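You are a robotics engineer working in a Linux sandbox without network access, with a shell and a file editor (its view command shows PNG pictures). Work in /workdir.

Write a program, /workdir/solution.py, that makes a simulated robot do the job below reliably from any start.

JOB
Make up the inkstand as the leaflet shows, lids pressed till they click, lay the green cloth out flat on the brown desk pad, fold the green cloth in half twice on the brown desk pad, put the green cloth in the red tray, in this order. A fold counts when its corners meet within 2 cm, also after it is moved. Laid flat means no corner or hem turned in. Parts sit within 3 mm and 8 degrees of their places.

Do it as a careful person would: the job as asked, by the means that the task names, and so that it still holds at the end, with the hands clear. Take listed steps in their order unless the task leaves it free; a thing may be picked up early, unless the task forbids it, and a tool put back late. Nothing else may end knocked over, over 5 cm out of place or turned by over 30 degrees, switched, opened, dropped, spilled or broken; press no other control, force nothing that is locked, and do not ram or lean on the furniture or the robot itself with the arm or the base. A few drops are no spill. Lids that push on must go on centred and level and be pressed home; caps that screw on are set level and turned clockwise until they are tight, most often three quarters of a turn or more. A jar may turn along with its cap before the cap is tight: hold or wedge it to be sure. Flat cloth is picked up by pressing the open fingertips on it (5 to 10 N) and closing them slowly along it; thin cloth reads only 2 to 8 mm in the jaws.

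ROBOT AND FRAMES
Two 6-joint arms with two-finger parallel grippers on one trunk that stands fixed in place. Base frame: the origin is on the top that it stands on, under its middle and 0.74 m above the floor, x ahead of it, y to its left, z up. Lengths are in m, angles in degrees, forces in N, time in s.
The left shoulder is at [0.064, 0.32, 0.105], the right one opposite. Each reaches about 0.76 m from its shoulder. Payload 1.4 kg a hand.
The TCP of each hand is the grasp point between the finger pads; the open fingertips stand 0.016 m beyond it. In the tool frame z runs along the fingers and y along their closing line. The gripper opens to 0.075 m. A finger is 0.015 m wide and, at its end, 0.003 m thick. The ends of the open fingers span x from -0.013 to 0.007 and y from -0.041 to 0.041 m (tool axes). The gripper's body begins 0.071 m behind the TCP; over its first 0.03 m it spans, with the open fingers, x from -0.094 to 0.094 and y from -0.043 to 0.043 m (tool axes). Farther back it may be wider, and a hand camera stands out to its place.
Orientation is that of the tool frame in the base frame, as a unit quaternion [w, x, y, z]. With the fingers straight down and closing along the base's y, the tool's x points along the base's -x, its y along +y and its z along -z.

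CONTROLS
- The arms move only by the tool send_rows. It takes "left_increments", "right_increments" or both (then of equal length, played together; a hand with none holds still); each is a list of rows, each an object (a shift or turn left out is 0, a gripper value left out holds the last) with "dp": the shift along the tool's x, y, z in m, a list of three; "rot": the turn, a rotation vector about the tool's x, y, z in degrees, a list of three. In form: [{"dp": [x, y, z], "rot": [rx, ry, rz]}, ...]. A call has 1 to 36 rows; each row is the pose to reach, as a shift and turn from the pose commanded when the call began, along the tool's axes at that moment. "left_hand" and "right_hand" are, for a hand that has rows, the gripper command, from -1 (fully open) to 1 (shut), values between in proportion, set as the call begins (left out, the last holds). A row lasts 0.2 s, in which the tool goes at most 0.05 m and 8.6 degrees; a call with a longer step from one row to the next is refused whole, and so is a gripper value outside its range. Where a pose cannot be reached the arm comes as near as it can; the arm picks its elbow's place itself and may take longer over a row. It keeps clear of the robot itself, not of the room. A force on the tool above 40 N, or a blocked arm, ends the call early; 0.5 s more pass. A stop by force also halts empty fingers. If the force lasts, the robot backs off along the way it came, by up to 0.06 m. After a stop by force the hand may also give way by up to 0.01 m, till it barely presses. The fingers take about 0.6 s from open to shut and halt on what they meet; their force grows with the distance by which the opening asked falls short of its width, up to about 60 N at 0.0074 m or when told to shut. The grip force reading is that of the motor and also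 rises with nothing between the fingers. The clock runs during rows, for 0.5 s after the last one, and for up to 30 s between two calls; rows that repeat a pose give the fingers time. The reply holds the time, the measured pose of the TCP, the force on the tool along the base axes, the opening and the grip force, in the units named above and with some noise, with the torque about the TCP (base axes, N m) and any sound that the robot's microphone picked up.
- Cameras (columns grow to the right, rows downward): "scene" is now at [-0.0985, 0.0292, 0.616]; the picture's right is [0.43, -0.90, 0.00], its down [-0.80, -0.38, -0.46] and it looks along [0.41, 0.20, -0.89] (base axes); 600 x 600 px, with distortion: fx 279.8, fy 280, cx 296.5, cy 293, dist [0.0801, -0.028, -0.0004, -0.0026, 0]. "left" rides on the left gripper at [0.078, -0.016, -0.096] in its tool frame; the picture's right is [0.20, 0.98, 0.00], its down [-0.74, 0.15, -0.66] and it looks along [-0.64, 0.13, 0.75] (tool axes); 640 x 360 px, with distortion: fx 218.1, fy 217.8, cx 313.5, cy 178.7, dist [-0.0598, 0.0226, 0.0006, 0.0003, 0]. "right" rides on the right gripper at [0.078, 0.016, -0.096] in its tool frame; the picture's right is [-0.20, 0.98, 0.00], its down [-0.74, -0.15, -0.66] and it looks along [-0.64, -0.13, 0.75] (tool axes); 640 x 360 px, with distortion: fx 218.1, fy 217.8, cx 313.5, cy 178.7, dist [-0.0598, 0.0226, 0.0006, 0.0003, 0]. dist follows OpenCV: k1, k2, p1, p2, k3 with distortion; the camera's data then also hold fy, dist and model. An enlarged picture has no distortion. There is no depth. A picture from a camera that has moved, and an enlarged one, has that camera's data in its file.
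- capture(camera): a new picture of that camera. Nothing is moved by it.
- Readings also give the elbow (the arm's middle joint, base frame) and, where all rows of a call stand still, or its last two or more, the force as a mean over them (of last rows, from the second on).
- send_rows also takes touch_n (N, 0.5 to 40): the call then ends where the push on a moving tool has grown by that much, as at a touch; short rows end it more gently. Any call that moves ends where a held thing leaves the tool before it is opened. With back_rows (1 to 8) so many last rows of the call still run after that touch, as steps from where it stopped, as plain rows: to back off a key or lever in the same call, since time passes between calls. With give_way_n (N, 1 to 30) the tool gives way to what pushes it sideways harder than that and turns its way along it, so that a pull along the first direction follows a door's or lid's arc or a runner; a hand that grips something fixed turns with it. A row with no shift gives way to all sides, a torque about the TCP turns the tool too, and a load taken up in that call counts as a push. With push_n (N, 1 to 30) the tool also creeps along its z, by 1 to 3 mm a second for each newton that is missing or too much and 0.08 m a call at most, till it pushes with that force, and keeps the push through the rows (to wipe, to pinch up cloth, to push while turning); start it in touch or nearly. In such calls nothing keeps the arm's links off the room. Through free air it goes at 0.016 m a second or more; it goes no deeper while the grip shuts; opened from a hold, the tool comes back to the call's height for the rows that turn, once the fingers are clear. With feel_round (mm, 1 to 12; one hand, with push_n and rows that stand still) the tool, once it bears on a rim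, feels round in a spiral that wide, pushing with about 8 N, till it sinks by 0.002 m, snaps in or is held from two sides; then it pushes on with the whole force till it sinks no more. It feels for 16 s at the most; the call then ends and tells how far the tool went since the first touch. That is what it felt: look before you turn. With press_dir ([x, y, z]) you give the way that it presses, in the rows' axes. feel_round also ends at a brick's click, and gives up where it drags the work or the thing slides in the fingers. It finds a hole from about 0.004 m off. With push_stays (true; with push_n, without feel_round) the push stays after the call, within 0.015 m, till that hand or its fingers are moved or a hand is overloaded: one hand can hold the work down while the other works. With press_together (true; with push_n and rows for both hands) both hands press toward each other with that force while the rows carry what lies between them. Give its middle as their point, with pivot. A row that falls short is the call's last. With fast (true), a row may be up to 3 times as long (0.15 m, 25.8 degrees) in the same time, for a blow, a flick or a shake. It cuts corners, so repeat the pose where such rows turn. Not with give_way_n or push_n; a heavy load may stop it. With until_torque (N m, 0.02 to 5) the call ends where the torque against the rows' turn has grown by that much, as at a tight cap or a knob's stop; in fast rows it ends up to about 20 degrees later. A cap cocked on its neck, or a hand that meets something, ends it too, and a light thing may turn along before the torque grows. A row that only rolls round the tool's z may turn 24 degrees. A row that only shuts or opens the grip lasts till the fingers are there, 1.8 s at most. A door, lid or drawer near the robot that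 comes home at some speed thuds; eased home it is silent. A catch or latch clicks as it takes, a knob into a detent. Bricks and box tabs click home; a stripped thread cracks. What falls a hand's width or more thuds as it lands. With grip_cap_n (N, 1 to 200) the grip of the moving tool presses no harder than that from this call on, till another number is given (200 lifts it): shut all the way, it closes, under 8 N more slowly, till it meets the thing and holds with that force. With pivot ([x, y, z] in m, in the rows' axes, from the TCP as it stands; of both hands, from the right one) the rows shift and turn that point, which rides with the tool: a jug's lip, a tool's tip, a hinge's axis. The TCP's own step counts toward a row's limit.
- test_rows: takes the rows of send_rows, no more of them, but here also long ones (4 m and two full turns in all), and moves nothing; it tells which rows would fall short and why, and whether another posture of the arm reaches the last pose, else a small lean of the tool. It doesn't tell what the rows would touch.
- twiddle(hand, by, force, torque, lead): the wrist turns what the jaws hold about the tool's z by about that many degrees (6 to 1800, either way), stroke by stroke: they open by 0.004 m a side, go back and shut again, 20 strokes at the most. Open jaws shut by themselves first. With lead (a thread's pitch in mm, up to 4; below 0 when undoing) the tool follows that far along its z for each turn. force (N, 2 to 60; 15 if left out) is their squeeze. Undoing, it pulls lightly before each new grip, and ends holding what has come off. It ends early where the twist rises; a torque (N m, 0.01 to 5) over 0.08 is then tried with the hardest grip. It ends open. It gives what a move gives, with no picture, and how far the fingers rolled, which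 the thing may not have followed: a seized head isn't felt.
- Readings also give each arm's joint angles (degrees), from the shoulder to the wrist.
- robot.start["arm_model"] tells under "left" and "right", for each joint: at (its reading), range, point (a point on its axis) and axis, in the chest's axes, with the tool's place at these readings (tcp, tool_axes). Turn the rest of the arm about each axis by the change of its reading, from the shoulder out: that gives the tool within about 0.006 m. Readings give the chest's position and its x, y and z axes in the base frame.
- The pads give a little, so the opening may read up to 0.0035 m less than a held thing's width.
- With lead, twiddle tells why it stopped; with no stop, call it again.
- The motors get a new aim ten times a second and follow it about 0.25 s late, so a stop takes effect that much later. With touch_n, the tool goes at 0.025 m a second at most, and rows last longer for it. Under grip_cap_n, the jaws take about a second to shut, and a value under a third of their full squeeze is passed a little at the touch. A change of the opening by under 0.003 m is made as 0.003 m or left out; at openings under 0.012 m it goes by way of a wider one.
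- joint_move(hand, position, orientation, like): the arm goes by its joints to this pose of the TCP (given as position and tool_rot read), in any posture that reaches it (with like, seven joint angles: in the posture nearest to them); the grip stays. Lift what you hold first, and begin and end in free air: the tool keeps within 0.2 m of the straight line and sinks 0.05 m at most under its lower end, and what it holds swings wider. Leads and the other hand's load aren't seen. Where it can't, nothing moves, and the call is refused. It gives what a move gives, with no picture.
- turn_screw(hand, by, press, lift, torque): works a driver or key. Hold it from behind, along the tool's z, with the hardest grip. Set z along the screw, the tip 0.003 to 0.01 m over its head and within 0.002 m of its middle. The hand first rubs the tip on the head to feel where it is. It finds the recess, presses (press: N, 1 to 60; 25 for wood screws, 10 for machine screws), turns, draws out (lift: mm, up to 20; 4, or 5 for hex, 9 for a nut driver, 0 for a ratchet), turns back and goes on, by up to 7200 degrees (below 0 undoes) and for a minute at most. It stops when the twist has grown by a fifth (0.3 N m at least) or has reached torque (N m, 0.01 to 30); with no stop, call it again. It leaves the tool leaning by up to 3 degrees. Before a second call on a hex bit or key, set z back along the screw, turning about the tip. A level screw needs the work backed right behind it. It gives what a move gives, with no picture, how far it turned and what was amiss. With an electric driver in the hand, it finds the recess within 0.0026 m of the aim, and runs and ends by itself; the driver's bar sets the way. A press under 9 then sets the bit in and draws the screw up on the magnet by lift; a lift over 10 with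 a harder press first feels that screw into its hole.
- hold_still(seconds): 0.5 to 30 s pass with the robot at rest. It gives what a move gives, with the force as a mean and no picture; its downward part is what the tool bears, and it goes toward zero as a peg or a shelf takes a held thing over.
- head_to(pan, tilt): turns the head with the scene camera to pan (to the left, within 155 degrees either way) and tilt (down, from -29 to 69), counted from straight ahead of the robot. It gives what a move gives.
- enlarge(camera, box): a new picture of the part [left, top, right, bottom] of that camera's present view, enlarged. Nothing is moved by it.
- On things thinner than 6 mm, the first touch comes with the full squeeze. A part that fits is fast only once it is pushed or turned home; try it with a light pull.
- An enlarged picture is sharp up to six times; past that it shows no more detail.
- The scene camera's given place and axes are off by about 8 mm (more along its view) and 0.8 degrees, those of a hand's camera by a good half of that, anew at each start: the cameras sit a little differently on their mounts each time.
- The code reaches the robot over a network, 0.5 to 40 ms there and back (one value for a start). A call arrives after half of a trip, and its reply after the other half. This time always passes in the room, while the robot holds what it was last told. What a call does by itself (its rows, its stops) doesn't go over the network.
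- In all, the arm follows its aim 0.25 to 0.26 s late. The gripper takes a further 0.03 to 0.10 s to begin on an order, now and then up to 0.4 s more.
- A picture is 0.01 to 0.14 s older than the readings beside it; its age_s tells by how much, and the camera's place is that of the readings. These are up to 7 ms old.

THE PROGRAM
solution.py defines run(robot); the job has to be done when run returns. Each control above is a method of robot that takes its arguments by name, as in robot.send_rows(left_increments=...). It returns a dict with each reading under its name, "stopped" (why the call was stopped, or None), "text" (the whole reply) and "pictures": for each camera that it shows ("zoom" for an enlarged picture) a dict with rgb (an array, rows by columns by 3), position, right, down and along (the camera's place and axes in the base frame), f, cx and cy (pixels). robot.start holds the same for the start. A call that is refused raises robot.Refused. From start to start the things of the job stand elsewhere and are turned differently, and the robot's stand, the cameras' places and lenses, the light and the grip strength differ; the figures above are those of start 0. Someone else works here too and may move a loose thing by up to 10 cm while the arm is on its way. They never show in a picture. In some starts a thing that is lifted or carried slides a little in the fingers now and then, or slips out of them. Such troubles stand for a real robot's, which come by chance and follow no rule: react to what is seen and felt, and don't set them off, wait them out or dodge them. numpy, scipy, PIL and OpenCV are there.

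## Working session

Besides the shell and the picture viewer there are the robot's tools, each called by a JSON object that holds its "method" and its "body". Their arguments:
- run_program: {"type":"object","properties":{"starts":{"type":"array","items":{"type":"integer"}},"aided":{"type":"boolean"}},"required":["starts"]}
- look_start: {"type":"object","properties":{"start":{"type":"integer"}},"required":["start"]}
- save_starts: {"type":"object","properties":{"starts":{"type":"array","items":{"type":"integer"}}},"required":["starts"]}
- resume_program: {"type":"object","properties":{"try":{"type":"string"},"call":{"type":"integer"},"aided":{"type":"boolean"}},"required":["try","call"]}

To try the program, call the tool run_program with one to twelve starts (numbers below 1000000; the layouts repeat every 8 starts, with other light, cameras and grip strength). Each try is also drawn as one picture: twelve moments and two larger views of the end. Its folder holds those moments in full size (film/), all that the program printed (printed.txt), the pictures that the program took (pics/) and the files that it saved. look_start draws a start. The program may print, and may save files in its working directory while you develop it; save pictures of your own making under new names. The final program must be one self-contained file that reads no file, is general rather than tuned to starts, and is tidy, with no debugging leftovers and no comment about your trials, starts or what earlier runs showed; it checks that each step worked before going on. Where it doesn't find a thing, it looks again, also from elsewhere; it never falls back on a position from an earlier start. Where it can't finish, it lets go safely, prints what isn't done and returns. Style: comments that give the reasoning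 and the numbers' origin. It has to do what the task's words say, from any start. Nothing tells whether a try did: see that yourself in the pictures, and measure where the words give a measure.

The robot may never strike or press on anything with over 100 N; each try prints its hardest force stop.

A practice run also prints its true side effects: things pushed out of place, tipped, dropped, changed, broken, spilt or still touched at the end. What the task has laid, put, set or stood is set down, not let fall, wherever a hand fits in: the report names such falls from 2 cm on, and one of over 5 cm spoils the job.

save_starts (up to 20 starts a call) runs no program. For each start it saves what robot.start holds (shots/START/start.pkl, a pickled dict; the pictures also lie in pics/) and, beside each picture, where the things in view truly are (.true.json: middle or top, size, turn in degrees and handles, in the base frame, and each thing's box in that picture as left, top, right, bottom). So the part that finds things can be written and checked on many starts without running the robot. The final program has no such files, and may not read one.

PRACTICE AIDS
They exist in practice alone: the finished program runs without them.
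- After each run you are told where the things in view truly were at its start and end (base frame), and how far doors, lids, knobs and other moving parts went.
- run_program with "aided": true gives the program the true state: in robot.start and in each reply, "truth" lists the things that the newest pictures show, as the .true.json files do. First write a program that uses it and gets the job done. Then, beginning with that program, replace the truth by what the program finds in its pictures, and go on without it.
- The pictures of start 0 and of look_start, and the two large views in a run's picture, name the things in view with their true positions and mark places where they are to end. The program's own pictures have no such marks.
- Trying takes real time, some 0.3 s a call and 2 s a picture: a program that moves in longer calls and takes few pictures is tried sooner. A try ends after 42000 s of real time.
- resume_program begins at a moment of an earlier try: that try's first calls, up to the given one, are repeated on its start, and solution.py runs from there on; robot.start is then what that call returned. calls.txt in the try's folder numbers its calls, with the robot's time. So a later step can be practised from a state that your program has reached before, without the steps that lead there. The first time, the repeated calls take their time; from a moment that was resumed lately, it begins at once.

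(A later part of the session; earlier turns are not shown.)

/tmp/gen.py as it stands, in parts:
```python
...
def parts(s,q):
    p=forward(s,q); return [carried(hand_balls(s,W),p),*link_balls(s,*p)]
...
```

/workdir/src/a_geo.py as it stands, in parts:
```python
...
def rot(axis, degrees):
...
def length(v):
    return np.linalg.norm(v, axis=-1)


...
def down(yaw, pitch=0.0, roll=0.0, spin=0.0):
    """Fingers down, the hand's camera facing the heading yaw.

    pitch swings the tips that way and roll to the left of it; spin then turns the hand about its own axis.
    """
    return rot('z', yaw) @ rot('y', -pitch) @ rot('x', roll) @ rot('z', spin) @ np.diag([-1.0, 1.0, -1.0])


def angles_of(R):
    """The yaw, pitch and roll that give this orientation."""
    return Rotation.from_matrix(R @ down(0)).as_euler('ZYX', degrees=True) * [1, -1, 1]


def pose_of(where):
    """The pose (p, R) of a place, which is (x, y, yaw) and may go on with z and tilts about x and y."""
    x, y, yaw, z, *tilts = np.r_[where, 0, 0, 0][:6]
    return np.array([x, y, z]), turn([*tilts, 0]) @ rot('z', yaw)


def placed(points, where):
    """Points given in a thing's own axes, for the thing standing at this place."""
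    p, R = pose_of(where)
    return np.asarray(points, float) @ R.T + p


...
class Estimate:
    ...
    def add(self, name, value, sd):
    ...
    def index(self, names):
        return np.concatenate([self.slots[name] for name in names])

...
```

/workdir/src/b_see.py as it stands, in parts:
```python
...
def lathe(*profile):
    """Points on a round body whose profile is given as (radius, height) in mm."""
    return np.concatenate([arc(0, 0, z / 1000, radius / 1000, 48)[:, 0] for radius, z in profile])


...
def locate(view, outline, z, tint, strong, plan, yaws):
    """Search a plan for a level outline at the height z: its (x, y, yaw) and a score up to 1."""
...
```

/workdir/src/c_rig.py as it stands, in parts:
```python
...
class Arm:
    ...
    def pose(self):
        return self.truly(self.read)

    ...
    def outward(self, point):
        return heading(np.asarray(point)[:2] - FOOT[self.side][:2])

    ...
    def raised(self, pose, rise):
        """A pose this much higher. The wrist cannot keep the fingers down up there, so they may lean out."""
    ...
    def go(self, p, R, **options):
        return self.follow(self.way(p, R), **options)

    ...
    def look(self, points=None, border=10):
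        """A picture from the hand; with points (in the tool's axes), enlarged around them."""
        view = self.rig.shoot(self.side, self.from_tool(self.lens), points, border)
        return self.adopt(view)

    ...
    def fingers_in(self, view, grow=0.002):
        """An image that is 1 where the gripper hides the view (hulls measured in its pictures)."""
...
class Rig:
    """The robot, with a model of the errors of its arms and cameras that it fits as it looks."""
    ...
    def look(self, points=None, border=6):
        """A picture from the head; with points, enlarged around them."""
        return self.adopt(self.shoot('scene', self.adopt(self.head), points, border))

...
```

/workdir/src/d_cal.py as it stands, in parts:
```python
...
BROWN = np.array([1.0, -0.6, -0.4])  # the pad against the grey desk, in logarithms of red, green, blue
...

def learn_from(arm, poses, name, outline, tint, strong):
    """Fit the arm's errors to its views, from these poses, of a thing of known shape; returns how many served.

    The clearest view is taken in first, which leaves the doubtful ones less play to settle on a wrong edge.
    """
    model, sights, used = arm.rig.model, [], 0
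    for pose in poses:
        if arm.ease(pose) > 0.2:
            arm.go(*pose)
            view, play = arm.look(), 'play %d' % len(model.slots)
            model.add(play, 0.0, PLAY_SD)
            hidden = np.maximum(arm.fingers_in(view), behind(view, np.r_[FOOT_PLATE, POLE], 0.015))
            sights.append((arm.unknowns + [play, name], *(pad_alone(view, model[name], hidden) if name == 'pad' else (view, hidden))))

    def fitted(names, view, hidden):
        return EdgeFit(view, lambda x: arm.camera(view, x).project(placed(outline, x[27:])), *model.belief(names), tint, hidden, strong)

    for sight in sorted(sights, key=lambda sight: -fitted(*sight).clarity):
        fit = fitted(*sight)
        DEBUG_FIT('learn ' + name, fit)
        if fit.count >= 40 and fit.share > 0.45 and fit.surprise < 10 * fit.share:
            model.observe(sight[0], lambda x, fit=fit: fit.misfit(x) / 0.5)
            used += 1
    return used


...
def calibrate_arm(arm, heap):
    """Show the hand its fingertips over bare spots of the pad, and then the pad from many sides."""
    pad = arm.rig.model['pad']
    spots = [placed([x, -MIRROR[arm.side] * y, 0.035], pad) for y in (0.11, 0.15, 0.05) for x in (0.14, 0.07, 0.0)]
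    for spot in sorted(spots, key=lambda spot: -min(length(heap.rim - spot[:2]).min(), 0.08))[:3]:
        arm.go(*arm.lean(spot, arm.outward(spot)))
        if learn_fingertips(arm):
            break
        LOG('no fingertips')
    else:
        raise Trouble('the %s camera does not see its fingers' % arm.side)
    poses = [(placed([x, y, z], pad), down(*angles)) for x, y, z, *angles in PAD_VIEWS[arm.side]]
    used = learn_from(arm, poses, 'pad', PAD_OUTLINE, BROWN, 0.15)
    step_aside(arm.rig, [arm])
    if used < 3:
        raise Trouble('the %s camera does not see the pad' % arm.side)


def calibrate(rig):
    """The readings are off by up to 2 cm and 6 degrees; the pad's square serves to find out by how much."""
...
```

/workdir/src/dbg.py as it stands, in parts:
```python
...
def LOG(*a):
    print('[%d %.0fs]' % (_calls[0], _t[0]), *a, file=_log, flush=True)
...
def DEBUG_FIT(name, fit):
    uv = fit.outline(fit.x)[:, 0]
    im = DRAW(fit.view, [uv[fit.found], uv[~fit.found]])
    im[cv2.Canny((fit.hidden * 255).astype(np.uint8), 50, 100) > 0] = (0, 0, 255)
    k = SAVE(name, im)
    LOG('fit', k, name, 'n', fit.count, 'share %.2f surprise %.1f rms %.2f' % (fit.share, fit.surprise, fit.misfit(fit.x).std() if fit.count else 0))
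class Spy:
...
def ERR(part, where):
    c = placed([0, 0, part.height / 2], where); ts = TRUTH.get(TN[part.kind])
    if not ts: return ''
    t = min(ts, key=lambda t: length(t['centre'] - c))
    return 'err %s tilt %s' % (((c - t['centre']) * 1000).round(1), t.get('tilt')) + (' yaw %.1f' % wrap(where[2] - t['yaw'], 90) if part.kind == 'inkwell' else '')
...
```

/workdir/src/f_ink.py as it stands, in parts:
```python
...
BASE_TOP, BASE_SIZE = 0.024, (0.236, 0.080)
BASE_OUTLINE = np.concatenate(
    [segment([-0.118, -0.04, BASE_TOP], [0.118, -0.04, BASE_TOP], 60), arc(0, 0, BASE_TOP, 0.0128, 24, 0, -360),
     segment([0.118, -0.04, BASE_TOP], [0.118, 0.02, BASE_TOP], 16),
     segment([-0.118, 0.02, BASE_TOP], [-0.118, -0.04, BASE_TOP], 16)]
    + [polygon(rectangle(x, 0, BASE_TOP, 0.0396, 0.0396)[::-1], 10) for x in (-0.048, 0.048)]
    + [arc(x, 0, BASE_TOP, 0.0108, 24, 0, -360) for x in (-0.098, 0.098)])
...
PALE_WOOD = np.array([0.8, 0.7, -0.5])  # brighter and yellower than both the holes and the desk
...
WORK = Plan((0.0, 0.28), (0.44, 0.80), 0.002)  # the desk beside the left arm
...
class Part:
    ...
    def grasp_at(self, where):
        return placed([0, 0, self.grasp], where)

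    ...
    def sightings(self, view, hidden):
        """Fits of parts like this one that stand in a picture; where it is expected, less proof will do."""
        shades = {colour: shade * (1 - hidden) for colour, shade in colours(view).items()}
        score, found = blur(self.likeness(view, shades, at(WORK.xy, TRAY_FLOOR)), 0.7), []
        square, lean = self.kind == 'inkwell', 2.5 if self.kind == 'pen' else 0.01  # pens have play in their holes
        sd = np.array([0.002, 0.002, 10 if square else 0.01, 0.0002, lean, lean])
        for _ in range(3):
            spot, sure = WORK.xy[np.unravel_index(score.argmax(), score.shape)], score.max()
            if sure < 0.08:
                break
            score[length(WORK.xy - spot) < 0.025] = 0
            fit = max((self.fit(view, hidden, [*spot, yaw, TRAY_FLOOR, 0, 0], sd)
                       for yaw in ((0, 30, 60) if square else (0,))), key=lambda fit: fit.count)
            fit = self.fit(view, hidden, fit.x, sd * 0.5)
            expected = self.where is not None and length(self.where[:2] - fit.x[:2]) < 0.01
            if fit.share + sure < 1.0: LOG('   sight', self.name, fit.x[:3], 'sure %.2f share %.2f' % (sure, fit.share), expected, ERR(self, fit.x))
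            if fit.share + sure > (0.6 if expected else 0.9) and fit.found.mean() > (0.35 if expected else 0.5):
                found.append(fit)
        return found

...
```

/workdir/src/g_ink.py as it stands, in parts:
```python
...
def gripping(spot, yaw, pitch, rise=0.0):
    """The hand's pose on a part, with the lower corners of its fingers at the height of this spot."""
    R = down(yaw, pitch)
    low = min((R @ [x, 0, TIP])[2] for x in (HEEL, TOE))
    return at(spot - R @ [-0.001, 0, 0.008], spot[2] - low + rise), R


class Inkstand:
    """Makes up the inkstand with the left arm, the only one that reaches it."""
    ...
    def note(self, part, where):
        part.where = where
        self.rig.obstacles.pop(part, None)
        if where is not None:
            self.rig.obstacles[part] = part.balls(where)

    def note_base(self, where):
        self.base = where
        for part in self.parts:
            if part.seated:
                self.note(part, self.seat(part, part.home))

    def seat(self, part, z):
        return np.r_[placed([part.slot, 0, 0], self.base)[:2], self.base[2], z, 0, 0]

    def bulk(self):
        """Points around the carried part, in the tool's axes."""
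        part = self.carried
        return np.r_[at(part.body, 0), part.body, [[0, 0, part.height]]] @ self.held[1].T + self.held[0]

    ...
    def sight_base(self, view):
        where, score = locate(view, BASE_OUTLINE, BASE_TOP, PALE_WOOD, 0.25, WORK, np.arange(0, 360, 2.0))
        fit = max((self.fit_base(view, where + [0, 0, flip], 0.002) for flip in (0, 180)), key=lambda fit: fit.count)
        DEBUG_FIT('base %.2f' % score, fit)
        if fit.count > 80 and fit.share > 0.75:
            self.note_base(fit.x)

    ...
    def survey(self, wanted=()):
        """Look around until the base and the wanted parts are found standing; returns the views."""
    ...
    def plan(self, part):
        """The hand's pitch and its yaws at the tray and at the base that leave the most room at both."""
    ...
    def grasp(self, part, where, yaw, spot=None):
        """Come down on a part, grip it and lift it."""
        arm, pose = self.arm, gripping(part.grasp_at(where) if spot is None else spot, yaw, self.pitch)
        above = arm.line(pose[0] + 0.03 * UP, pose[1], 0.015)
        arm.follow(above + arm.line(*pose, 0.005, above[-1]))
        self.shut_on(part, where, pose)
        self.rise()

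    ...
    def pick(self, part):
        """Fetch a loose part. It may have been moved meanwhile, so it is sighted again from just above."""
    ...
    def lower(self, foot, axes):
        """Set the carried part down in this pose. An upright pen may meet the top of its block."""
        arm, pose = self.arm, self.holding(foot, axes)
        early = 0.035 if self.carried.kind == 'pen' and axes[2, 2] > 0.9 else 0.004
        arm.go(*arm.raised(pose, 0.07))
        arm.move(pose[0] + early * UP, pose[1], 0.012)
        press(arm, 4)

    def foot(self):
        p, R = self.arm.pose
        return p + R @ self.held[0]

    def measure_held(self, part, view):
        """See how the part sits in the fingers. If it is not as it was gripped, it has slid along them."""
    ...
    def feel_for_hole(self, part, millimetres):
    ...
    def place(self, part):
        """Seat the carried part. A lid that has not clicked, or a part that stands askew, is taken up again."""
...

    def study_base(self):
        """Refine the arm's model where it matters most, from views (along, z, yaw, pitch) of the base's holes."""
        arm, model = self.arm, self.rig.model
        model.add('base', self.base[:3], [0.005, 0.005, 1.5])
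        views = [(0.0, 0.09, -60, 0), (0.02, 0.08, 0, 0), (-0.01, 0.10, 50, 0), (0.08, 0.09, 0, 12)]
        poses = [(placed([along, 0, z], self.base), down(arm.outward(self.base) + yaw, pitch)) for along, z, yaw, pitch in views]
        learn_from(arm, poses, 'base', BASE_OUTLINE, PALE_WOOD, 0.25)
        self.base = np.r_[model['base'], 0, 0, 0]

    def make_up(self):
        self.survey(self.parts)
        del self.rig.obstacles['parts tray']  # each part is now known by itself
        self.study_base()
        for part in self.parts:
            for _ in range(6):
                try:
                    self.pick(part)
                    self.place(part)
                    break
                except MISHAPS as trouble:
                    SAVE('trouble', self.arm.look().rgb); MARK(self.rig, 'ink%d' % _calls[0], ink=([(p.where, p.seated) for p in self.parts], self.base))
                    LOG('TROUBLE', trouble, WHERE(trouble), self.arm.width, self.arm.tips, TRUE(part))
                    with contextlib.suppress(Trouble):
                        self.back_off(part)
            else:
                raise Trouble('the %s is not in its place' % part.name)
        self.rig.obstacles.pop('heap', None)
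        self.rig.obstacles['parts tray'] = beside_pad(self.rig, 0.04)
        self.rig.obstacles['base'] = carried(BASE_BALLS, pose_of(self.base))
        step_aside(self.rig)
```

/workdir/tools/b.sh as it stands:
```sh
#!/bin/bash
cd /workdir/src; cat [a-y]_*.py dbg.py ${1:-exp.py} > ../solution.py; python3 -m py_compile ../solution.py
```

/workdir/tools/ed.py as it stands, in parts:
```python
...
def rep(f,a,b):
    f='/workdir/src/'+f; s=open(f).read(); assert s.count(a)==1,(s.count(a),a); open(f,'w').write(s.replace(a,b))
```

View /workdir/pics/m.png

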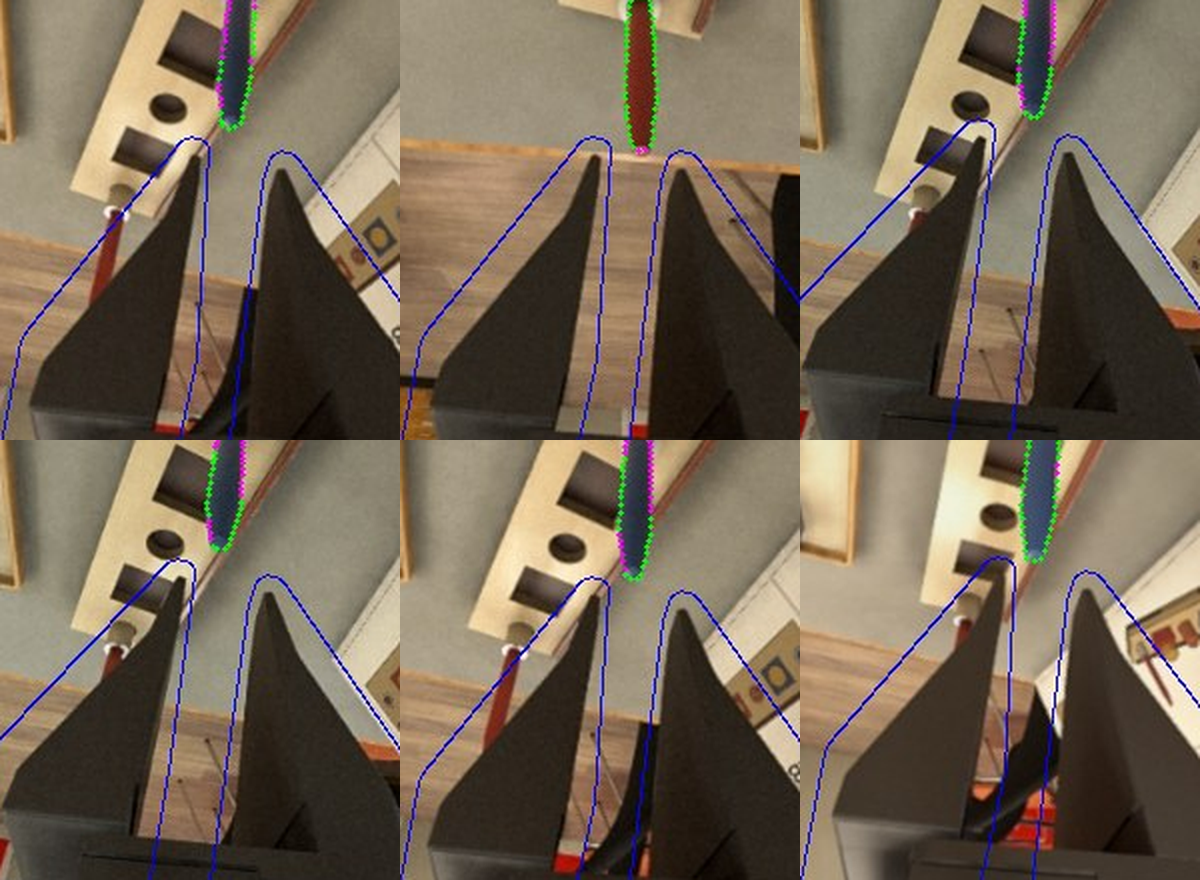

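```bash
cd /workdir && cat tools/ed.py && cat tools/lib.py && python3 - <<'E'
exec(open('tools/ed.py').read())
rep('d_cal.py', "def learn_from(arm, poses, name, outline, tint, strong):", "def learn_from(arm, poses, name, outline, tint, strong, share):")
rep('d_cal.py', """returns how many served.

    The clearest view is taken in first, which leaves the doubtful ones less play to settle on a wrong edge.
""", """returns how many served.

    A view serves if this share of the outline is found in it. The clearest is taken in first, which leaves
    the doubtful ones less play to settle on a wrong edge.
""")
rep('d_cal.py', "fit.share > 0.45 and fit.surprise", "fit.share > share and fit.surprise")
rep('d_cal.py', "PAD_OUTLINE, BROWN, 0.15)\n    step_aside", "PAD_OUTLINE, BROWN, 0.15, 0.45)\n    step_aside")
s = open('src/g_ink.py').read()
a, b = s.index('    def study_base'), s.index('    def make_up')
s = s[:a] + '''    def study_base(self):
        """Refine the arm's model where it matters most, from views (along, z, yaw, pitch) of the base's holes."""
        arm, model = self.arm, self.rig.model
        views = [(0.0, 0.09, -60, 0), (0.02, 0.08, 0, 0), (-0.01, 0.10, 50, 0), (0.08, 0.09, 0, 12)]
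        for name in ('base', 'base again', 'base once more'):
            self.survey()
            model.add(name, self.base[:3], [0.005, 0.005, 1.5])
            poses = [(placed([along, 0, z], self.base), down(arm.outward(self.base) + yaw, pitch))
                     for along, z, yaw, pitch in views]
            if learn_from(arm, poses, name, BASE_OUTLINE, PALE_WOOD, 0.25, 0.8) >= 3:
                return self.note_base(np.r_[model[name], 0, 0, 0])
            self.base = None  # it has been moved meanwhile
        self.survey()

''' + s[b:]
open('src/g_ink.py', 'w').write(s)
rep('g_ink.py', "where, score = locate(view, BASE_OUTLINE, BASE_TOP, PALE_WOOD, 0.25, WORK, np.arange(0, 360, 2.0))", "where = locate(view, BASE_OUTLINE, BASE_TOP, PALE_WOOD, 0.25, WORK, np.arange(0, 360, 2.0))[0]")
rep('g_ink.py', "DEBUG_FIT('base %.2f' % score, fit)", "DEBUG_FIT('base', fit)")
rep('f_ink.py', """            fit = self.fit(view, hidden, fit.x, sd * 0.5)
""", """            free = np.r_[1, 1, 1, 1, [length(fit.x[4:]) > 2] * 2]  # a pen stands upright, or leans by 3 degrees or more
            fit = self.fit(view, hidden, fit.x * free, sd * free * 0.5)
""")
E
cat > src/exp_pen.txt <<'E'
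K = [0]
def PEN(I, part, tag):
    arm = I.arm; p, R = arm.pose; seat = I.seat(part, 0)
    pts = placed(lathe((12, 12), (12, 46), (10, 140)), seat)
    v = arm.look((pts - p) @ R, 6) if tag == 'left' else arm.look()
    ps, ss = TRUTH['desk pen'], TRUTH['pen socket']
    p, s = (min(ts, key=lambda t: length(np.array(t['centre'][:2]) - seat[:2])) for ts in (ps, ss))
    d = (np.array(p['centre']) - s['centre']) * 1000; B = rot('z', I.yaw)
    if tag == 'left':
        K[0] += 1; vd = dict(v.__dict__); vd['rgb'] = v.rgb.astype(np.uint8)
        pickle.dump(dict(view=vd, hidden=arm.fingers_in(v) > 0, seat=seat, pen=p, socket=s, colour=part.colour, yaw=I.yaw, F=I.F), open('pen%d.pkl' % K[0], 'wb'))
    LOG('PEN', part.colour, tag, (d @ B)[:2].round(1), 'tilt', p['tilt'])
_release = Inkstand.release
def release(self, part):
    if part.kind != 'pen' or self.foot()[0] > 0.2: return _release(self, part)
    arm = self.arm; self.F = self.foot()
    PEN(self, part, 'eased')
    _release(self, part)
    PEN(self, part, 'left')
_shut = Inkstand.shut_on
def shut_on(self, part, where, pose):
    if part.kind == 'pen':
        lean = np.degrees(pose_of(where)[1][:, 2] @ rot('z', angles_of(pose[1])[0]))[:2].round(1)
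        LOG('PEN seen lean', lean, ERR(part, where)[-6:])
    _shut(self, part, where, pose)
_steer = Inkstand.steer
def steer(self, part, points):
    _steer(self, part, points)
    if part.kind == 'pen': PEN(self, part, 'steered')
Inkstand.release, Inkstand.shut_on, Inkstand.steer = release, shut_on, steer
def main(robot):
    rig = Rig(Spy(robot)); calibrate(rig); I = Inkstand(rig); I.make_up()
    del rig.obstacles['parts tray'], rig.obstacles['base']
    for k in range(1, 3):
        for part in I.parts[:-3:-1]:
            part.seated = False; part.where = part.stood; I.pitch, yaw, I.yaw = I.plan(part); seat = I.seat(part, part.home)
            I.arm.go(*I.arm.raised(gripping(part.grasp_at(seat), I.yaw, I.pitch), 0.072), opening=0.028)
            I.grasp(part, seat, I.yaw); I.measure_held(part, I.arm.look(I.bulk(), 8)); I.lower(pose_of(part.stood)[0], rot('z', yaw))
            if I.foot()[2] > 0.02: I.feel_for_hole(part, 8)
            I.release(part); I.note(part, part.stood)
        for part in I.parts[-2:]:
            I.pick(part); I.place(part)
E
tools/b.sh exp_pen.txt
```

```text
def sub(f,a,b,new):
    f='/workdir/src/'+f; s=open(f).read(); i=s.index(a); j=s.index(b,i+1) if b else len(s); open(f,'w').write(s[:i]+new+s[j:])
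def rep(f,a,b):
    f='/workdir/src/'+f; s=open(f).read(); assert s.count(a)==1,(s.count(a),a); open(f,'w').write(s.replace(a,b))
import glob, os, pickle, json, sys
os.makedirs('/tmp/w', exist_ok=True); os.chdir('/tmp/w')
for f in sorted(glob.glob('/workdir/src/[a-y]_*.py')) + ['/workdir/src/dbg.py']:
    exec(compile(open(f).read(), f, 'exec'))
def loadpic(path):
    d = json.load(open(path[:-4] + '.json')); d['rgb'] = np.array(Image.open(path).convert('RGB')); return d
class Fake:
    Refused = Exception
    def __init__(s, start): s.start = start
def offline(mark):
    d = pickle.load(open('/workdir/runs/' + mark, 'rb')); rig = Rig(Fake(d['start'])); m = rig.model
    m.slots, m.x, m.prior, m.sd, m.cov = d['model']; rig.head.__dict__ = d['head']
    for a, s in zip((rig.left, rig.right), d['arms']):
        a.aim, a.opening, a.mount, a.lens.__dict__ = s; a.read = a.aim
    return rig, d['extra']
def show(ims, cols, name='m'):
    h = max(i.shape[0] for i in ims); w = max(i.shape[1] for i in ims); rows = -(-len(ims) // cols)
    W = np.zeros((h * rows, w * cols, 3), np.uint8)
    for k, i in enumerate(ims):
        i = np.clip(i, 0, 255); i = np.dstack([i] * 3) if i.ndim == 2 else i
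        W[k // cols * h:k // cols * h + i.shape[0], k % cols * w:k % cols * w + i.shape[1]] = i
    Image.fromarray(W).save('/workdir/pics/%s.png' % name)
def replayed(run, mark, back=0):
    """rig + Patch from the last head zoom taken before the mark"""
    rig, _ = offline('%s/mark_%s.pkl' % (run, mark)); d = pickle.load(open('/workdir/runs/%s/mark_%s.pkl' % (run, mark), 'rb')); rig.__dict__.update(d['more'])
    return rig, d
def patch_from(rig, path, z=0.002):
    rig.look = lambda *a: rig.adopt(View(loadpic(path)))
    return Patch(rig, z)
def patch_jpg(f):
    im = np.zeros(CLOTH_PLAN.xy.shape[:2] + (3,), np.float32); im[...] = (170, 120, 80)
    im[::-1, ::-1][30:480, 70:620] = np.array(Image.open(f))
    marks = grown((im[..., 2] > im[..., 1] + 15) | (im[..., 1] > 175), 2)
    rgb = cv2.inpaint(im.astype(np.uint8), marks.astype(np.uint8), 2, cv2.INPAINT_TELEA).astype(np.float32)
    m = ndimage.binary_opening(rgb[..., 1] > 1.03 * rgb[..., 0] + 2, iterations=1); m = ndimage.binary_fill_holes(ndimage.binary_closing(largest(m, m), iterations=2))
    P = Patch.__new__(Patch); P.trace(m, rgb[..., 1]); P.rgb = rgb; return P
class Ghost:
    """kinematic stand-in for the robot"""
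    Refused = Exception
    def __init__(s, rig): s.rig, s.start, s.t, s.least = rig, rig.robot.start, 0, 9; s.pose = {a.side: a.aim for a in rig.arms}
    def reply(s):
        r = dict(text='', stopped=None)
        for k, (p, R) in s.pose.items():
            r[k + '_position'], r[k + '_tool_rot'], r[k + '_width'], r[k + '_ft_force'], r[k + '_finger_force'] = p, np.roll(Rotation.from_matrix(R).as_quat(), 1), 0.002, [0, 0, 0], 5
        return r
    def hold_still(s, **k): return s.reply()
    def send_rows(s, **kw):
        start = dict(s.pose); n = max(len(kw.get(k + '_increments', [])) for k in start); s.t += 0.5 + 0.2 * n
        for i in range(n):
            for k, (p, R) in start.items():
                if k + '_increments' in kw: r = kw[k + '_increments'][i]; s.pose[k] = (p + R @ r['dp'], R @ turn(r['rot']))
            P = [Posture(a, a.truly(s.pose[a.side])) for a in s.rig.arms]
            v = np.r_[P[0].room, P[1].room, P[0].apart(P[1])]
            if v.min() < s.least:
                import traceback; s.least = v.min(); s.where = ([x.name for x in traceback.extract_stack()][2:-2], i, n, int(v.argmin()))
        return s.reply()
def ghostly(run):
    global SHOWP, SEE, HANDS, SAVE
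    rig, d = replayed(run, 'cal'); rig.robot = Ghost(rig); rig.look = lambda *a: None
    SHOWP = SEE = SAVE = lambda *a: None; HANDS = lambda rig: np.zeros((2, 2))
    return rig
```

{"method": "run_program", "body": {"starts": [74,79,80,84,85], "aided": true}}

```text
start 74: the program ran to its end; ended at 653 s after 409 calls; force stops 0; side effects: none; picture: runs/112_start74/film.png
truly, at the start (base frame, m): inkstand base middle [0.108, 0.549, 0.015], turned 91.0 degrees; inkwell middle [0.267, 0.623, 0.027], turned 97.0 degrees; pen socket middle [0.364, 0.516, 0.022], turned 92.0 degrees; desk pen middle [0.344, 0.465, 0.066], turned 92.0 degrees; inkwell middle [0.339, 0.625, 0.027], turned 88.0 degrees; pen socket middle [0.249, 0.513, 0.022], turned 92.0 degrees; desk pen middle [0.272, 0.463, 0.066], turned 92.0 degrees; sand shaker middle [0.307, 0.515, 0.028], turned 92.0 degrees; inkwell lid middle [0.341, 0.565, 0.015], turned 92.0 degrees; inkwell lid middle [0.269, 0.563, 0.015], turned 92.0 degrees; green cloth middle [0.185, 0.217, 0.025], its own corners [[0.276, 0.157, 0.006], [0.256, 0.236, 0.001], [0.128, 0.3, 0.001], [0.152, 0.144, 0.001]], 18% lying open; brown desk pad top [0.2, 0.215, 0.0], turned 90.0 degrees; red tray inside top [0.275, -0.128, 0.005], turned 69.0 degrees; red tray middle [0.275, -0.128, 0.011], turned 69.0 degrees; inkstand leaflet middle [-0.145, 0.495, 0.133], turned 89.0 degrees; inkstand parts tray middle [0.306, 0.549, 0.019], turned 92.0 degrees
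truly, at the end (base frame, m): inkstand base middle [0.108, 0.549, 0.015], turned 91.0 degrees; inkwell middle [0.11, 0.501, 0.034], turned 91.0 degrees; pen socket middle [0.106, 0.648, 0.029], turned 83.0 degrees; desk pen middle [0.112, 0.45, 0.079], turned 157.0 degrees; inkwell middle [0.107, 0.597, 0.034], turned 91.0 degrees; pen socket middle [0.111, 0.452, 0.029], turned 123.0 degrees; desk pen middle [0.106, 0.645, 0.079], turned 136.0 degrees; sand shaker middle [0.109, 0.548, 0.035], turned 99.0 degrees; inkwell lid middle [0.107, 0.597, 0.056], turned 119.0 degrees; inkwell lid middle [0.11, 0.501, 0.056], turned 156.0 degrees; green cloth middle [0.185, 0.217, 0.025], its own corners [[0.276, 0.157, 0.006], [0.256, 0.236, 0.001], [0.128, 0.3, 0.001], [0.152, 0.144, 0.001]], 18% lying open; brown desk pad top [0.2, 0.215, 0.0], turned 90.0 degrees; red tray inside top [0.275, -0.128, 0.005], turned 69.0 degrees; red tray middle [0.275, -0.128, 0.011], turned 69.0 degrees; inkstand leaflet middle [-0.145, 0.495, 0.133], turned 89.0 degrees; inkstand parts tray middle [0.306, 0.548, 0.019], turned 92.0 degrees

start 79: the program ran to its end; ended at 628 s after 382 calls; force stops 0; side effects: none; picture: runs/112_start79/film.png
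truly, at the start (base frame, m): inkstand base middle [0.102, 0.561, 0.015], turned 79.0 degrees; inkwell middle [0.264, 0.61, 0.027], turned 95.0 degrees; pen socket middle [0.358, 0.501, 0.022], turned 90.0 degrees; desk pen middle [0.336, 0.45, 0.066], turned 90.0 degrees; inkwell middle [0.336, 0.61, 0.027], turned 86.0 degrees; pen socket middle [0.242, 0.501, 0.022], turned 90.0 degrees; desk pen middle [0.264, 0.45, 0.066], turned 90.0 degrees; sand shaker middle [0.3, 0.501, 0.028], turned 90.0 degrees; inkwell lid middle [0.336, 0.55, 0.015], turned 90.0 degrees; inkwell lid middle [0.264, 0.55, 0.015], turned 90.0 degrees; green cloth middle [0.185, 0.217, 0.025], its own corners [[0.276, 0.157, 0.006], [0.256, 0.236, 0.001], [0.128, 0.3, 0.001], [0.152, 0.144, 0.001]], 18% lying open; brown desk pad top [0.2, 0.215, 0.0], turned 90.0 degrees; red tray inside top [0.303, -0.144, 0.005], turned 93.0 degrees; red tray middle [0.303, -0.144, 0.011], turned 93.0 degrees; inkstand parts tray middle [0.3, 0.535, 0.019], turned 90.0 degrees; inkstand leaflet middle [-0.151, 0.446, 0.133], turned 94.0 degrees
truly, at the end (base frame, m): inkstand base middle [0.102, 0.561, 0.015], turned 79.0 degrees; inkwell middle [0.093, 0.514, 0.034], turned 80.0 degrees; pen socket middle [0.121, 0.658, 0.029], turned 85.0 degrees; desk pen middle [0.084, 0.464, 0.079], turned 152.0 degrees; inkwell middle [0.111, 0.608, 0.034], turned 79.0 degrees; pen socket middle [0.083, 0.465, 0.029], turned 117.0 degrees; desk pen middle [0.12, 0.659, 0.079], turned 131.0 degrees; sand shaker middle [0.102, 0.561, 0.035], turned 100.0 degrees; inkwell lid middle [0.111, 0.608, 0.056], turned 148.0 degrees; inkwell lid middle [0.093, 0.514, 0.056], turned 161.0 degrees; green cloth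 middle [0.185, 0.217, 0.025], its own corners [[0.276, 0.157, 0.006], [0.256, 0.236, 0.001], [0.128, 0.3, 0.001], [0.152, 0.144, 0.001]], 18% lying open; brown desk pad top [0.2, 0.215, 0.0], turned 90.0 degrees; red tray inside top [0.303, -0.144, 0.005], turned 93.0 degrees; red tray middle [0.303, -0.144, 0.011], turned 93.0 degrees; inkstand leaflet middle [-0.151, 0.446, 0.133], turned 94.0 degrees; inkstand parts tray middle [0.303, 0.529, 0.019], turned 89.0 degrees

start 80: the program ran to its end; ended at 604 s after 373 calls; force stops 0; side effects: none; picture: runs/112_start80/film.png
truly, at the start (base frame, m): inkstand base middle [0.11, 0.538, 0.015], turned 94.0 degrees; inkwell middle [0.278, 0.631, 0.027], turned 97.0 degrees; pen socket middle [0.375, 0.525, 0.022], turned 92.0 degrees; desk pen middle [0.355, 0.474, 0.066], turned 92.0 degrees; inkwell middle [0.35, 0.634, 0.027], turned 88.0 degrees; pen socket middle [0.259, 0.522, 0.022], turned 92.0 degrees; desk pen middle [0.283, 0.471, 0.066], turned 92.0 degrees; sand shaker middle [0.317, 0.524, 0.028], turned 92.0 degrees; inkwell lid middle [0.351, 0.574, 0.015], turned 92.0 degrees; inkwell lid middle [0.279, 0.571, 0.015], turned 92.0 degrees; green cloth middle [0.185, 0.217, 0.025], its own corners [[0.276, 0.157, 0.006], [0.256, 0.236, 0.001], [0.128, 0.3, 0.001], [0.152, 0.144, 0.001]], 18% lying open; brown desk pad top [0.2, 0.215, 0.0], turned 90.0 degrees; red tray inside top [0.235, -0.137, 0.005], turned 90.0 degrees; inkstand leaflet middle [-0.139, 0.569, 0.133], turned 78.0 degrees; red tray middle [0.235, -0.137, 0.011], turned 90.0 degrees; inkstand parts tray middle [0.316, 0.558, 0.019], turned 92.0 degrees
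truly, at the end (base frame, m): inkstand base middle [0.11, 0.538, 0.015], turned 94.0 degrees; inkwell middle [0.114, 0.49, 0.034], turned 94.0 degrees; pen socket middle [0.105, 0.637, 0.029], turned 88.0 degrees; desk pen middle [0.114, 0.443, 0.079], turned 161.0 degrees; inkwell middle [0.107, 0.587, 0.034], turned 93.0 degrees; pen socket middle [0.116, 0.441, 0.029], turned 111.0 degrees; desk pen middle [0.105, 0.637, 0.079], turned 136.0 degrees; sand shaker middle [0.11, 0.538, 0.035], turned 88.0 degrees; inkwell lid middle [0.107, 0.587, 0.056], turned 168.0 degrees; inkwell lid middle [0.114, 0.49, 0.056], turned 155.0 degrees; green cloth middle [0.185, 0.217, 0.025], its own corners [[0.276, 0.157, 0.006], [0.256, 0.236, 0.001], [0.128, 0.3, 0.001], [0.152, 0.144, 0.001]], 18% lying open; brown desk pad top [0.2, 0.215, 0.0], turned 90.0 degrees; red tray inside top [0.235, -0.137, 0.005], turned 90.0 degrees; red tray middle [0.235, -0.137, 0.011], turned 90.0 degrees; inkstand parts tray middle [0.316, 0.557, 0.019], turned 92.0 degrees; inkstand leaflet middle [-0.139, 0.569, 0.133], turned 78.0 degrees

start 84: the program ran to its end; ended at 720 s after 332 calls; force stops 0; side effects: none; picture: runs/112_start84/film.png
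truly, at the start (base frame, m): inkstand base middle [0.097, 0.565, 0.015], turned 79.0 degrees; inkwell middle [0.264, 0.61, 0.027], turned 95.0 degrees; pen socket middle [0.358, 0.501, 0.022], turned 90.0 degrees; desk pen middle [0.336, 0.45, 0.066], turned 90.0 degrees; inkwell middle [0.336, 0.61, 0.027], turned 86.0 degrees; pen socket middle [0.242, 0.501, 0.022], turned 90.0 degrees; desk pen middle [0.264, 0.45, 0.066], turned 90.0 degrees; sand shaker middle [0.3, 0.501, 0.028], turned 90.0 degrees; inkwell lid middle [0.336, 0.55, 0.015], turned 90.0 degrees; inkwell lid middle [0.264, 0.55, 0.015], turned 90.0 degrees; green cloth middle [0.185, 0.217, 0.025], its own corners [[0.276, 0.157, 0.006], [0.256, 0.236, 0.001], [0.128, 0.3, 0.001], [0.152, 0.144, 0.001]], 18% lying open; brown desk pad top [0.2, 0.215, 0.0], turned 90.0 degrees; red tray inside top [0.287, -0.12, 0.005], turned 97.0 degrees; red tray middle [0.287, -0.12, 0.011], turned 97.0 degrees; inkstand leaflet middle [-0.144, 0.504, 0.133], turned 88.0 degrees; inkstand parts tray middle [0.3, 0.535, 0.019], turned 90.0 degrees
truly, at the end (base frame, m): inkstand base middle [0.097, 0.565, 0.015], turned 79.0 degrees; inkwell middle [0.088, 0.518, 0.034], turned 79.0 degrees; pen socket middle [0.358, 0.501, 0.022], turned 90.0 degrees; desk pen middle [0.336, 0.45, 0.066], turned 90.0 degrees; inkwell middle [0.106, 0.611, 0.034], turned 79.0 degrees; pen socket middle [0.242, 0.501, 0.022], turned 90.0 degrees; desk pen middle [0.264, 0.45, 0.066], turned 90.0 degrees; sand shaker middle [0.3, 0.501, 0.028], turned 90.0 degrees; inkwell lid middle [0.298, 0.589, 0.015], turned -24.0 degrees; inkwell lid middle [0.264, 0.55, 0.015], turned 90.0 degrees; green cloth middle [0.185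, 0.217, 0.025], its own corners [[0.276, 0.157, 0.006], [0.256, 0.236, 0.001], [0.128, 0.3, 0.001], [0.152, 0.144, 0.001]], 18% lying open; brown desk pad top [0.2, 0.215, 0.0], turned 90.0 degrees; red tray inside top [0.287, -0.12, 0.005], turned 97.0 degrees; inkstand parts tray middle [0.3, 0.535, 0.019], turned 90.0 degrees; red tray middle [0.287, -0.12, 0.011], turned 97.0 degrees; inkstand leaflet middle [-0.144, 0.504, 0.133], turned 88.0 degrees

start 85: the program ran to its end; ended at 1011 s after 536 calls; force stops 0; side effects: none; picture: runs/112_start85/film.png
truly, at the start (base frame, m): inkstand base middle [0.112, 0.537, 0.015], turned 93.0 degrees; inkwell middle [0.264, 0.61, 0.027], turned 95.0 degrees; pen socket middle [0.358, 0.501, 0.022], turned 90.0 degrees; desk pen middle [0.336, 0.45, 0.066], turned 90.0 degrees; inkwell middle [0.336, 0.61, 0.027], turned 86.0 degrees; pen socket middle [0.242, 0.501, 0.022], turned 90.0 degrees; desk pen middle [0.264, 0.45, 0.066], turned 90.0 degrees; sand shaker middle [0.3, 0.501, 0.028], turned 90.0 degrees; inkwell lid middle [0.336, 0.55, 0.015], turned 90.0 degrees; inkwell lid middle [0.264, 0.55, 0.015], turned 90.0 degrees; green cloth middle [0.185, 0.217, 0.025], its own corners [[0.276, 0.157, 0.006], [0.256, 0.236, 0.001], [0.128, 0.3, 0.001], [0.152, 0.144, 0.001]], 18% lying open; brown desk pad top [0.2, 0.215, 0.0], turned 90.0 degrees; red tray inside top [0.273, -0.152, 0.005], turned 83.0 degrees; inkstand parts tray middle [0.3, 0.535, 0.019], turned 90.0 degrees; red tray middle [0.273, -0.152, 0.011], turned 83.0 degrees; inkstand leaflet middle [-0.114, 0.584, 0.133], turned 88.0 degrees
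truly, at the end (base frame, m): inkstand base middle [0.112, 0.537, 0.015], turned 93.0 degrees; inkwell middle [0.114, 0.489, 0.034], turned 93.0 degrees; pen socket middle [0.108, 0.635, 0.029], turned 81.0 degrees; desk pen middle [0.362, 0.39, 0.006], turned 4.0 degrees; inkwell middle [0.109, 0.585, 0.034], turned 93.0 degrees; desk pen middle [0.106, 0.634, 0.079], turned -126.0 degrees; sand shaker middle [0.112, 0.538, 0.035], turned 87.0 degrees; inkwell lid middle [0.109, 0.585, 0.056], turned 138.0 degrees; inkwell lid middle [0.114, 0.489, 0.056], turned 154.0 degrees; green cloth middle [0.185, 0.217, 0.025], its own corners [[0.276, 0.157, 0.006], [0.256, 0.236, 0.001], [0.128, 0.3, 0.001], [0.152, 0.144, 0.001]], 18% lying open; brown desk pad top [0.2, 0.215, 0.0], turned 90.0 degrees; red tray inside top [0.273, -0.152, 0.005], turned 83.0 degrees; inkstand parts tray middle [0.314, 0.564, 0.019], turned 93.0 degrees; red tray middle [0.273, -0.152, 0.011], turned 83.0 degrees
```

```bash
cd /workdir; grep -v "learn\|MARK" runs/112_start84/log.txt | sed -n '/picked gold/,$p' | cut -c1-260 | head -40
```

```text
[98 160s] picked gold lid 0.0257 err [ 0.8 10.6 -0.7] tilt 0
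[100 163s]    >> send_rows ['heard: thud', 'stopped in row 1 (left hand): the held thing left the tool; the commanded pose is now the measured one']
[101 163s] TROUBLE stopped in row 1 (left hand): the held thing left the tool; the commanded pose is now the measured one ['place', 'come_over', 'go', 'follow', 'play'] 0.0 [0.3328 0.5589 0.0811] [([0.298, 0.593, 0.015], 180), ([0.264, 0.55, 0.015], 0)]
[105 169s] survey (0.33, 0.54, 0) [([0.298, 0.593, 0.015], 180), ([0.264, 0.55, 0.015], 0)]
[105 169s] plan gold lid [ 1.48  5.   51.72 81.89]
[109 179s] picked gold lid 0.0265 err [ 0.4 15.  -0.5] tilt 180
[114 184s] held [-0.   0.  -0.1 -0.3  0.   0.1] 0.93 0.85 25 23 err [-0.5 14.4  6. ] tilt 180
[118 190s]   push [-0.6 -0.7  3.8]
[119 190s]   RIM off [-0. -1. 10.] tilt 180 yaw 82
[120 207s]    >> send_rows ['the left tool went since the first touch: [0.0003, 0.0, 0.0002]']
[121 209s]   feel [ 0.8 -0.9  3.5]
[123 210s] held [ 0.1  0.   0.  -0.1  0.   0.1] 0.85 0.89 23 24 err [-1.3 14.4  6.6] tilt 178
[128 218s]   push [-0.6 -1.   0.4]
[129 218s]   RIM off [-0. -4. 10.] tilt 178 yaw 82
[130 235s]    >> send_rows ['the left tool went since the first touch: [-0.0002, -0.0003, 0.0]']
[131 237s]   feel [ 0.3 -1.4 -0.1]
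[133 238s] held [-0.1 -0.1 -0.   0.1  0.   0. ] 0.96 0.96 26 26 err [ 0.6 14.4  5.2] tilt 178
[138 246s]   push [ 0.3 -0.3 -0.1]
[139 246s]   RIM off [-0. -4. 10.] tilt 178 yaw 82
[140 263s]    >> send_rows ['the left tool went since the first touch: [0.0003, -0.0001, -0.0001]']
[141 265s]   feel [ 0.3 -0.5 -0.7]
[142 265s] TROUBLE the gold lid does not go in ['place', 'insert'] 0.0261 [0.1067 0.6205 0.0628] [([0.106, 0.608, 0.065], 179), ([0.264, 0.55, 0.015], 0)]
[151 280s] survey (0.33, 0.54, 0) [([0.299, 0.592, 0.015], 180), ([0.264, 0.55, 0.015], 0)]
[151 280s] plan gold lid [ 1.48  5.   51.63 82.05]
[155 290s] picked gold lid 0.0263 err [ 1.  14.5 -0.5] tilt 180
[160 295s] held [ 0.3  0.1  0.  -0.2  0.1 -0. ] 1.00 1.00 26 26 err [ 0.7 13.9  6.2] tilt 179
[164 302s]   push [-0.   0.5  3.4]
[165 302s]   RIM off [ 1. -0. 10.] tilt 179 yaw 82
[166 318s]    >> send_rows ['the left tool went since the first touch: [0.0001, 0.0, 0.0]']
[167 320s]   feel [0.1 0.5 3.1]
[169 322s] held [ 0.5  0.2 -0.  -0.3  0.   0.2] 0.81 0.92 21 24 err [-1.3 14.5  5.2] tilt 179
[174 329s]   push [ 0.5 -0.4 -0.2]
[175 329s]   RIM off [ 1. -4. 10.] tilt 179 yaw 82
[176 346s]    >> send_rows ['the left tool went since the first touch: [0.0002, 0.0001, 0.0]']
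[177 348s]   feel [ 0.6 -0.4 -0.4]
[179 349s] held [ 0.   0.  -0.  -0.   0.   0.1] 0.81 0.88 21 23 err [-1.  14.5  4.9] tilt 179
[184 357s]   push [-0.4 -0.9 -0.1]
[185 357s]   RIM off [-0. -4. 10.] tilt 179 yaw 82
[186 374s]    >> send_rows ['the left tool went since the first touch: [0.0, -0.0003, -0.0001]']
[187 376s]   feel [ 0.5 -0.9 -0.2]
```

```bash
cd /workdir && grep -v "learn\|MARK\|survey" runs/112_start85/log.txt | grep -B8 -A22 -m1 "TROUBLE" | cut -c1-240;  grep "TROUBLE\|FAILED" runs/112_start85/log.txt | cut -c1-240
```

```text
[536 1011s] FAILED Trouble('the blue pen is not where it was seen') [('main', 2756), ('pick', 1482)]
```

```bash
cd /workdir && grep -v "learn\|MARK\|survey" runs/112_start85/log.txt | tail -48 | cut -c1-230; grep -B1 "left the tool" runs/{07[89],0[89]?,1??}_*/log.txt | grep "picked" | sed 's/runs.//; s/.log.txt-[^p]*picked//; s/ 0.0.*//' | tr '\n' ';'; ls runs/112_start84/ | tr '\n' ' ' | cut -c300-900
```

```text
[456 836s]    sight blue pen [ 0.3609  0.3825 -0.0001] sure 0.13 share 0.30 False err [-13.4  12.1  58.4] tilt 90
[458 840s]    sight blue pen [0.1964 0.6136 0.    ] sure 0.19 share 0.08 False err [ 90.9 -16.8 -13.1] tilt 3
[458 840s]    sight blue pen [ 0.1961  0.5724 -0.    ] sure 0.18 share 0.06 False err [ 87.  -69.4 -13.6] tilt 3
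[458 840s]    sight blue pen [ 0.2233  0.5935 -0.    ] sure 0.17 share 0.06 False err [121.1 -47.9 -13.5] tilt 3
[462 850s]    sight blue pen [0.2222 0.2768 0.    ] sure 0.09 share 0.12 False err [-130.6 -103.6   59.3] tilt 90
[464 854s] fallen blue pen [(1.93, array([ 0.3597,  0.3868,  0.0048, 77.6173,  2.9824])), (1.72, array([  0.3634,   0.3889,   0.0003, 250.9506,   8.0572]))]
[466 854s] fallen grasp 1.411580673153611 [ 0.3624  0.3991 -0.0006] 77.61730993565452 0
[468 866s] PEN seen lean [57.2  0. ] ilt 90
[469 868s] picked blue pen 0.0108 err [-4.1 -0.8 -1.9] tilt 90
[477 880s] PEN seen lean [57.3  0. ] ilt 90
[478 882s] picked blue pen 0.0115 err [-3.  -0.3 -0. ] tilt 90
[480 884s] held [ 0.  -0.1  0.   2.  -0.1 -0.1] 0.76 0.68 22 17 err [-25.8 -55.4  61. ] tilt 90
[484 893s] in hole [0.3431 0.4596 0.0316] [ 0.3376  0.4541 -0.      0.005   1.5365 -5.0178] [([0.343, 0.455, 0.098], 2), ([0.106, 0.634, 0.079], 3)]
[485 909s]    >> send_rows ['the left tool went since the first touch: [-0.0048, -0.0084, -0.0227]', 'stopped in row 7 (left hand): it sank and bears again, or is held from two sides; the commanded pose is now the measured one']
[489 916s] plan blue pen [ 1.14 20.   29.25 99.12]
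[491 921s]    sight blue pen [0.2927 0.4121 0.    ] sure 0.09 share 0.38 False err [-33.   19.   58.3] tilt 90
[491 921s]    sight blue pen [0.2725 0.4249 0.    ] sure 0.09 share 0.13 False err [-45.   24.8  59.9] tilt 90
[491 921s] unseen [([0.314, 0.401, 0.006], 90), ([0.106, 0.634, 0.079], 3)]
[493 924s]    sight blue pen [0.274 0.532 0.   ] sure 0.28 share 0.00 False err [-40. 131.  60.] tilt 90
[493 924s]    sight blue pen [ 0.3119  0.5314 -0.    ] sure 0.23 share 0.17 False err [  4.7 117.9  58.3] tilt 90
[493 924s]    sight blue pen [0.269  0.5635 0.    ] sure 0.23 share 0.07 False err [159.6 -55.2 -15. ] tilt 3
[495 926s]    sight blue pen [ 0.2264  0.5288 -0.    ] sure 0.23 share 0.06 False err [ 119.  -108.2  -13.1] tilt 3
[495 926s]    sight blue pen [0.2709 0.5363 0.    ] sure 0.22 share 0.04 False err [-34.5 130.2  59.2] tilt 90
[495 926s]    sight blue pen [ 0.2324  0.5637 -0.    ] sure 0.20 share 0.27 False err [111.9 -64.8 -15. ] tilt 3
[497 929s]    sight blue pen [ 0.1274  0.3497 -0.    ] sure 0.25 share 0.17 False err [-183.5  -42.4   59.2] tilt 90
[497 929s]    sight blue pen [0.1684 0.3138 0.    ] sure 0.24 share 0.33 False err [-145.6  -87.2   60. ] tilt 90
[497 929s]    sight blue pen [ 0.1395  0.3186 -0.    ] sure 0.23 share 0.11 False err [-178.9  -87.9   59.6] tilt 90
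[501 936s]    sight blue pen [ 0.2884  0.395  -0.0001] sure 0.26 share 0.23 False err [-17.7 -12.9  59.1] tilt 90
[501 936s]    sight blue pen [ 0.3106  0.4021 -0.    ] sure 0.26 share 0.29 False err [ 1.8 -6.8 59.3] tilt 90
[503 940s]    sight blue pen [ 0.2088  0.5907 -0.    ] sure 0.18 share 0.06 False err [105.8 -42.6 -13.1] tilt 3
[503 940s]    sight blue pen [ 0.2328  0.5845 -0.    ] sure 0.16 share 0.06 False err [129.3 -53.9 -13.2] tilt 3
[503 940s]    sight blue pen [ 0.1945  0.611  -0.    ] sure 0.14 share 0.00 False err [ 91.  -24.1 -13. ] tilt 3
[507 950s]    sight blue pen [0.2749 0.3966 0.0001] sure 0.18 share 0.21 False err [-30.5   8.3  58.1] tilt 90
[507 950s]    sight blue pen [ 0.2996  0.4008 -0.    ] sure 0.17 share 0.25 False err [-14.5  11.5  58.9] tilt 90
[507 950s]    sight blue pen [0.2266 0.2792 0.    ] sure 0.08 share 0.09 False err [ -81.9 -127.8   59.5] tilt 90
[509 955s] fallen blue pen [(1.77, array([ 0.3009,  0.3998,  0.0023, 12.981 ,  0.0111])), (2.56, array([  0.3038,   0.4008,   0.002 , 192.9646,   1.7879]))]
[511 955s] fallen grasp 1.4982467082490867 [ 0.3383  0.4087 -0.0051] 372.96464922524166 0
[513 966s] PEN seen lean [-57.3  -0. ] ilt 90
[514 968s] picked blue pen 0.0108 err [ 2.4  3.7 -4.4] tilt 90
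[523 984s] PEN seen lean [-57.3  -0. ] ilt 90
[524 986s] picked blue pen 0.011 err [-0.6  8.8 -0. ] tilt 90
[526 988s] held [-4.  -0.3  0.   2.3 -0.3  0.7] 0.64 0.87 14 20 err [25.8 63.5 61.2] tilt 90
[526 988s] fit 67 slid n 20 share 0.87 surprise 2.2 rms 0.45
[526 988s] SLID [-4.8  0.1  0.1  5.6  0.2  1.6]
[532 1000s] in hole [0.3362 0.4579 0.0114] [ 0.3376  0.4541 -0.      0.005   1.5365 -5.0178] [([0.339, 0.452, 0.075], 2), ([0.106, 0.634, 0.079], 3)]
[534 1004s] plan blue pen [ 1.14 20.   29.25 99.12]
[536 1011s] unseen [([0.362, 0.39, 0.006], 90), ([0.106, 0.634, 0.079], 3)]
[536 1011s] FAILED Trouble('the blue pen is not where it was seen') [('main', 2756), ('pick', 1482)]
078_start24 blue pen;078_start28 gold lid;096_start47 steel socket;096_start58 red inkwell;105_start24 blue pen;108_start81 blue pen;112_start84 gold lid;ble.jpg d021_survey.jpg d022_trouble.jpg d023_survey.jpg d024_trouble.jpg d025_survey.jpg d026_trouble.jpg d027_survey.jpg d028_trouble.jpg d029_survey.jpg d030_trouble.jpg film film.png log.txt mark_ink101.pkl mark_ink142.pkl mark_ink188.pkl mark_ink233.pkl mark_ink279.pkl mark_ink325.pkl pics printed.txt solution.py 
```

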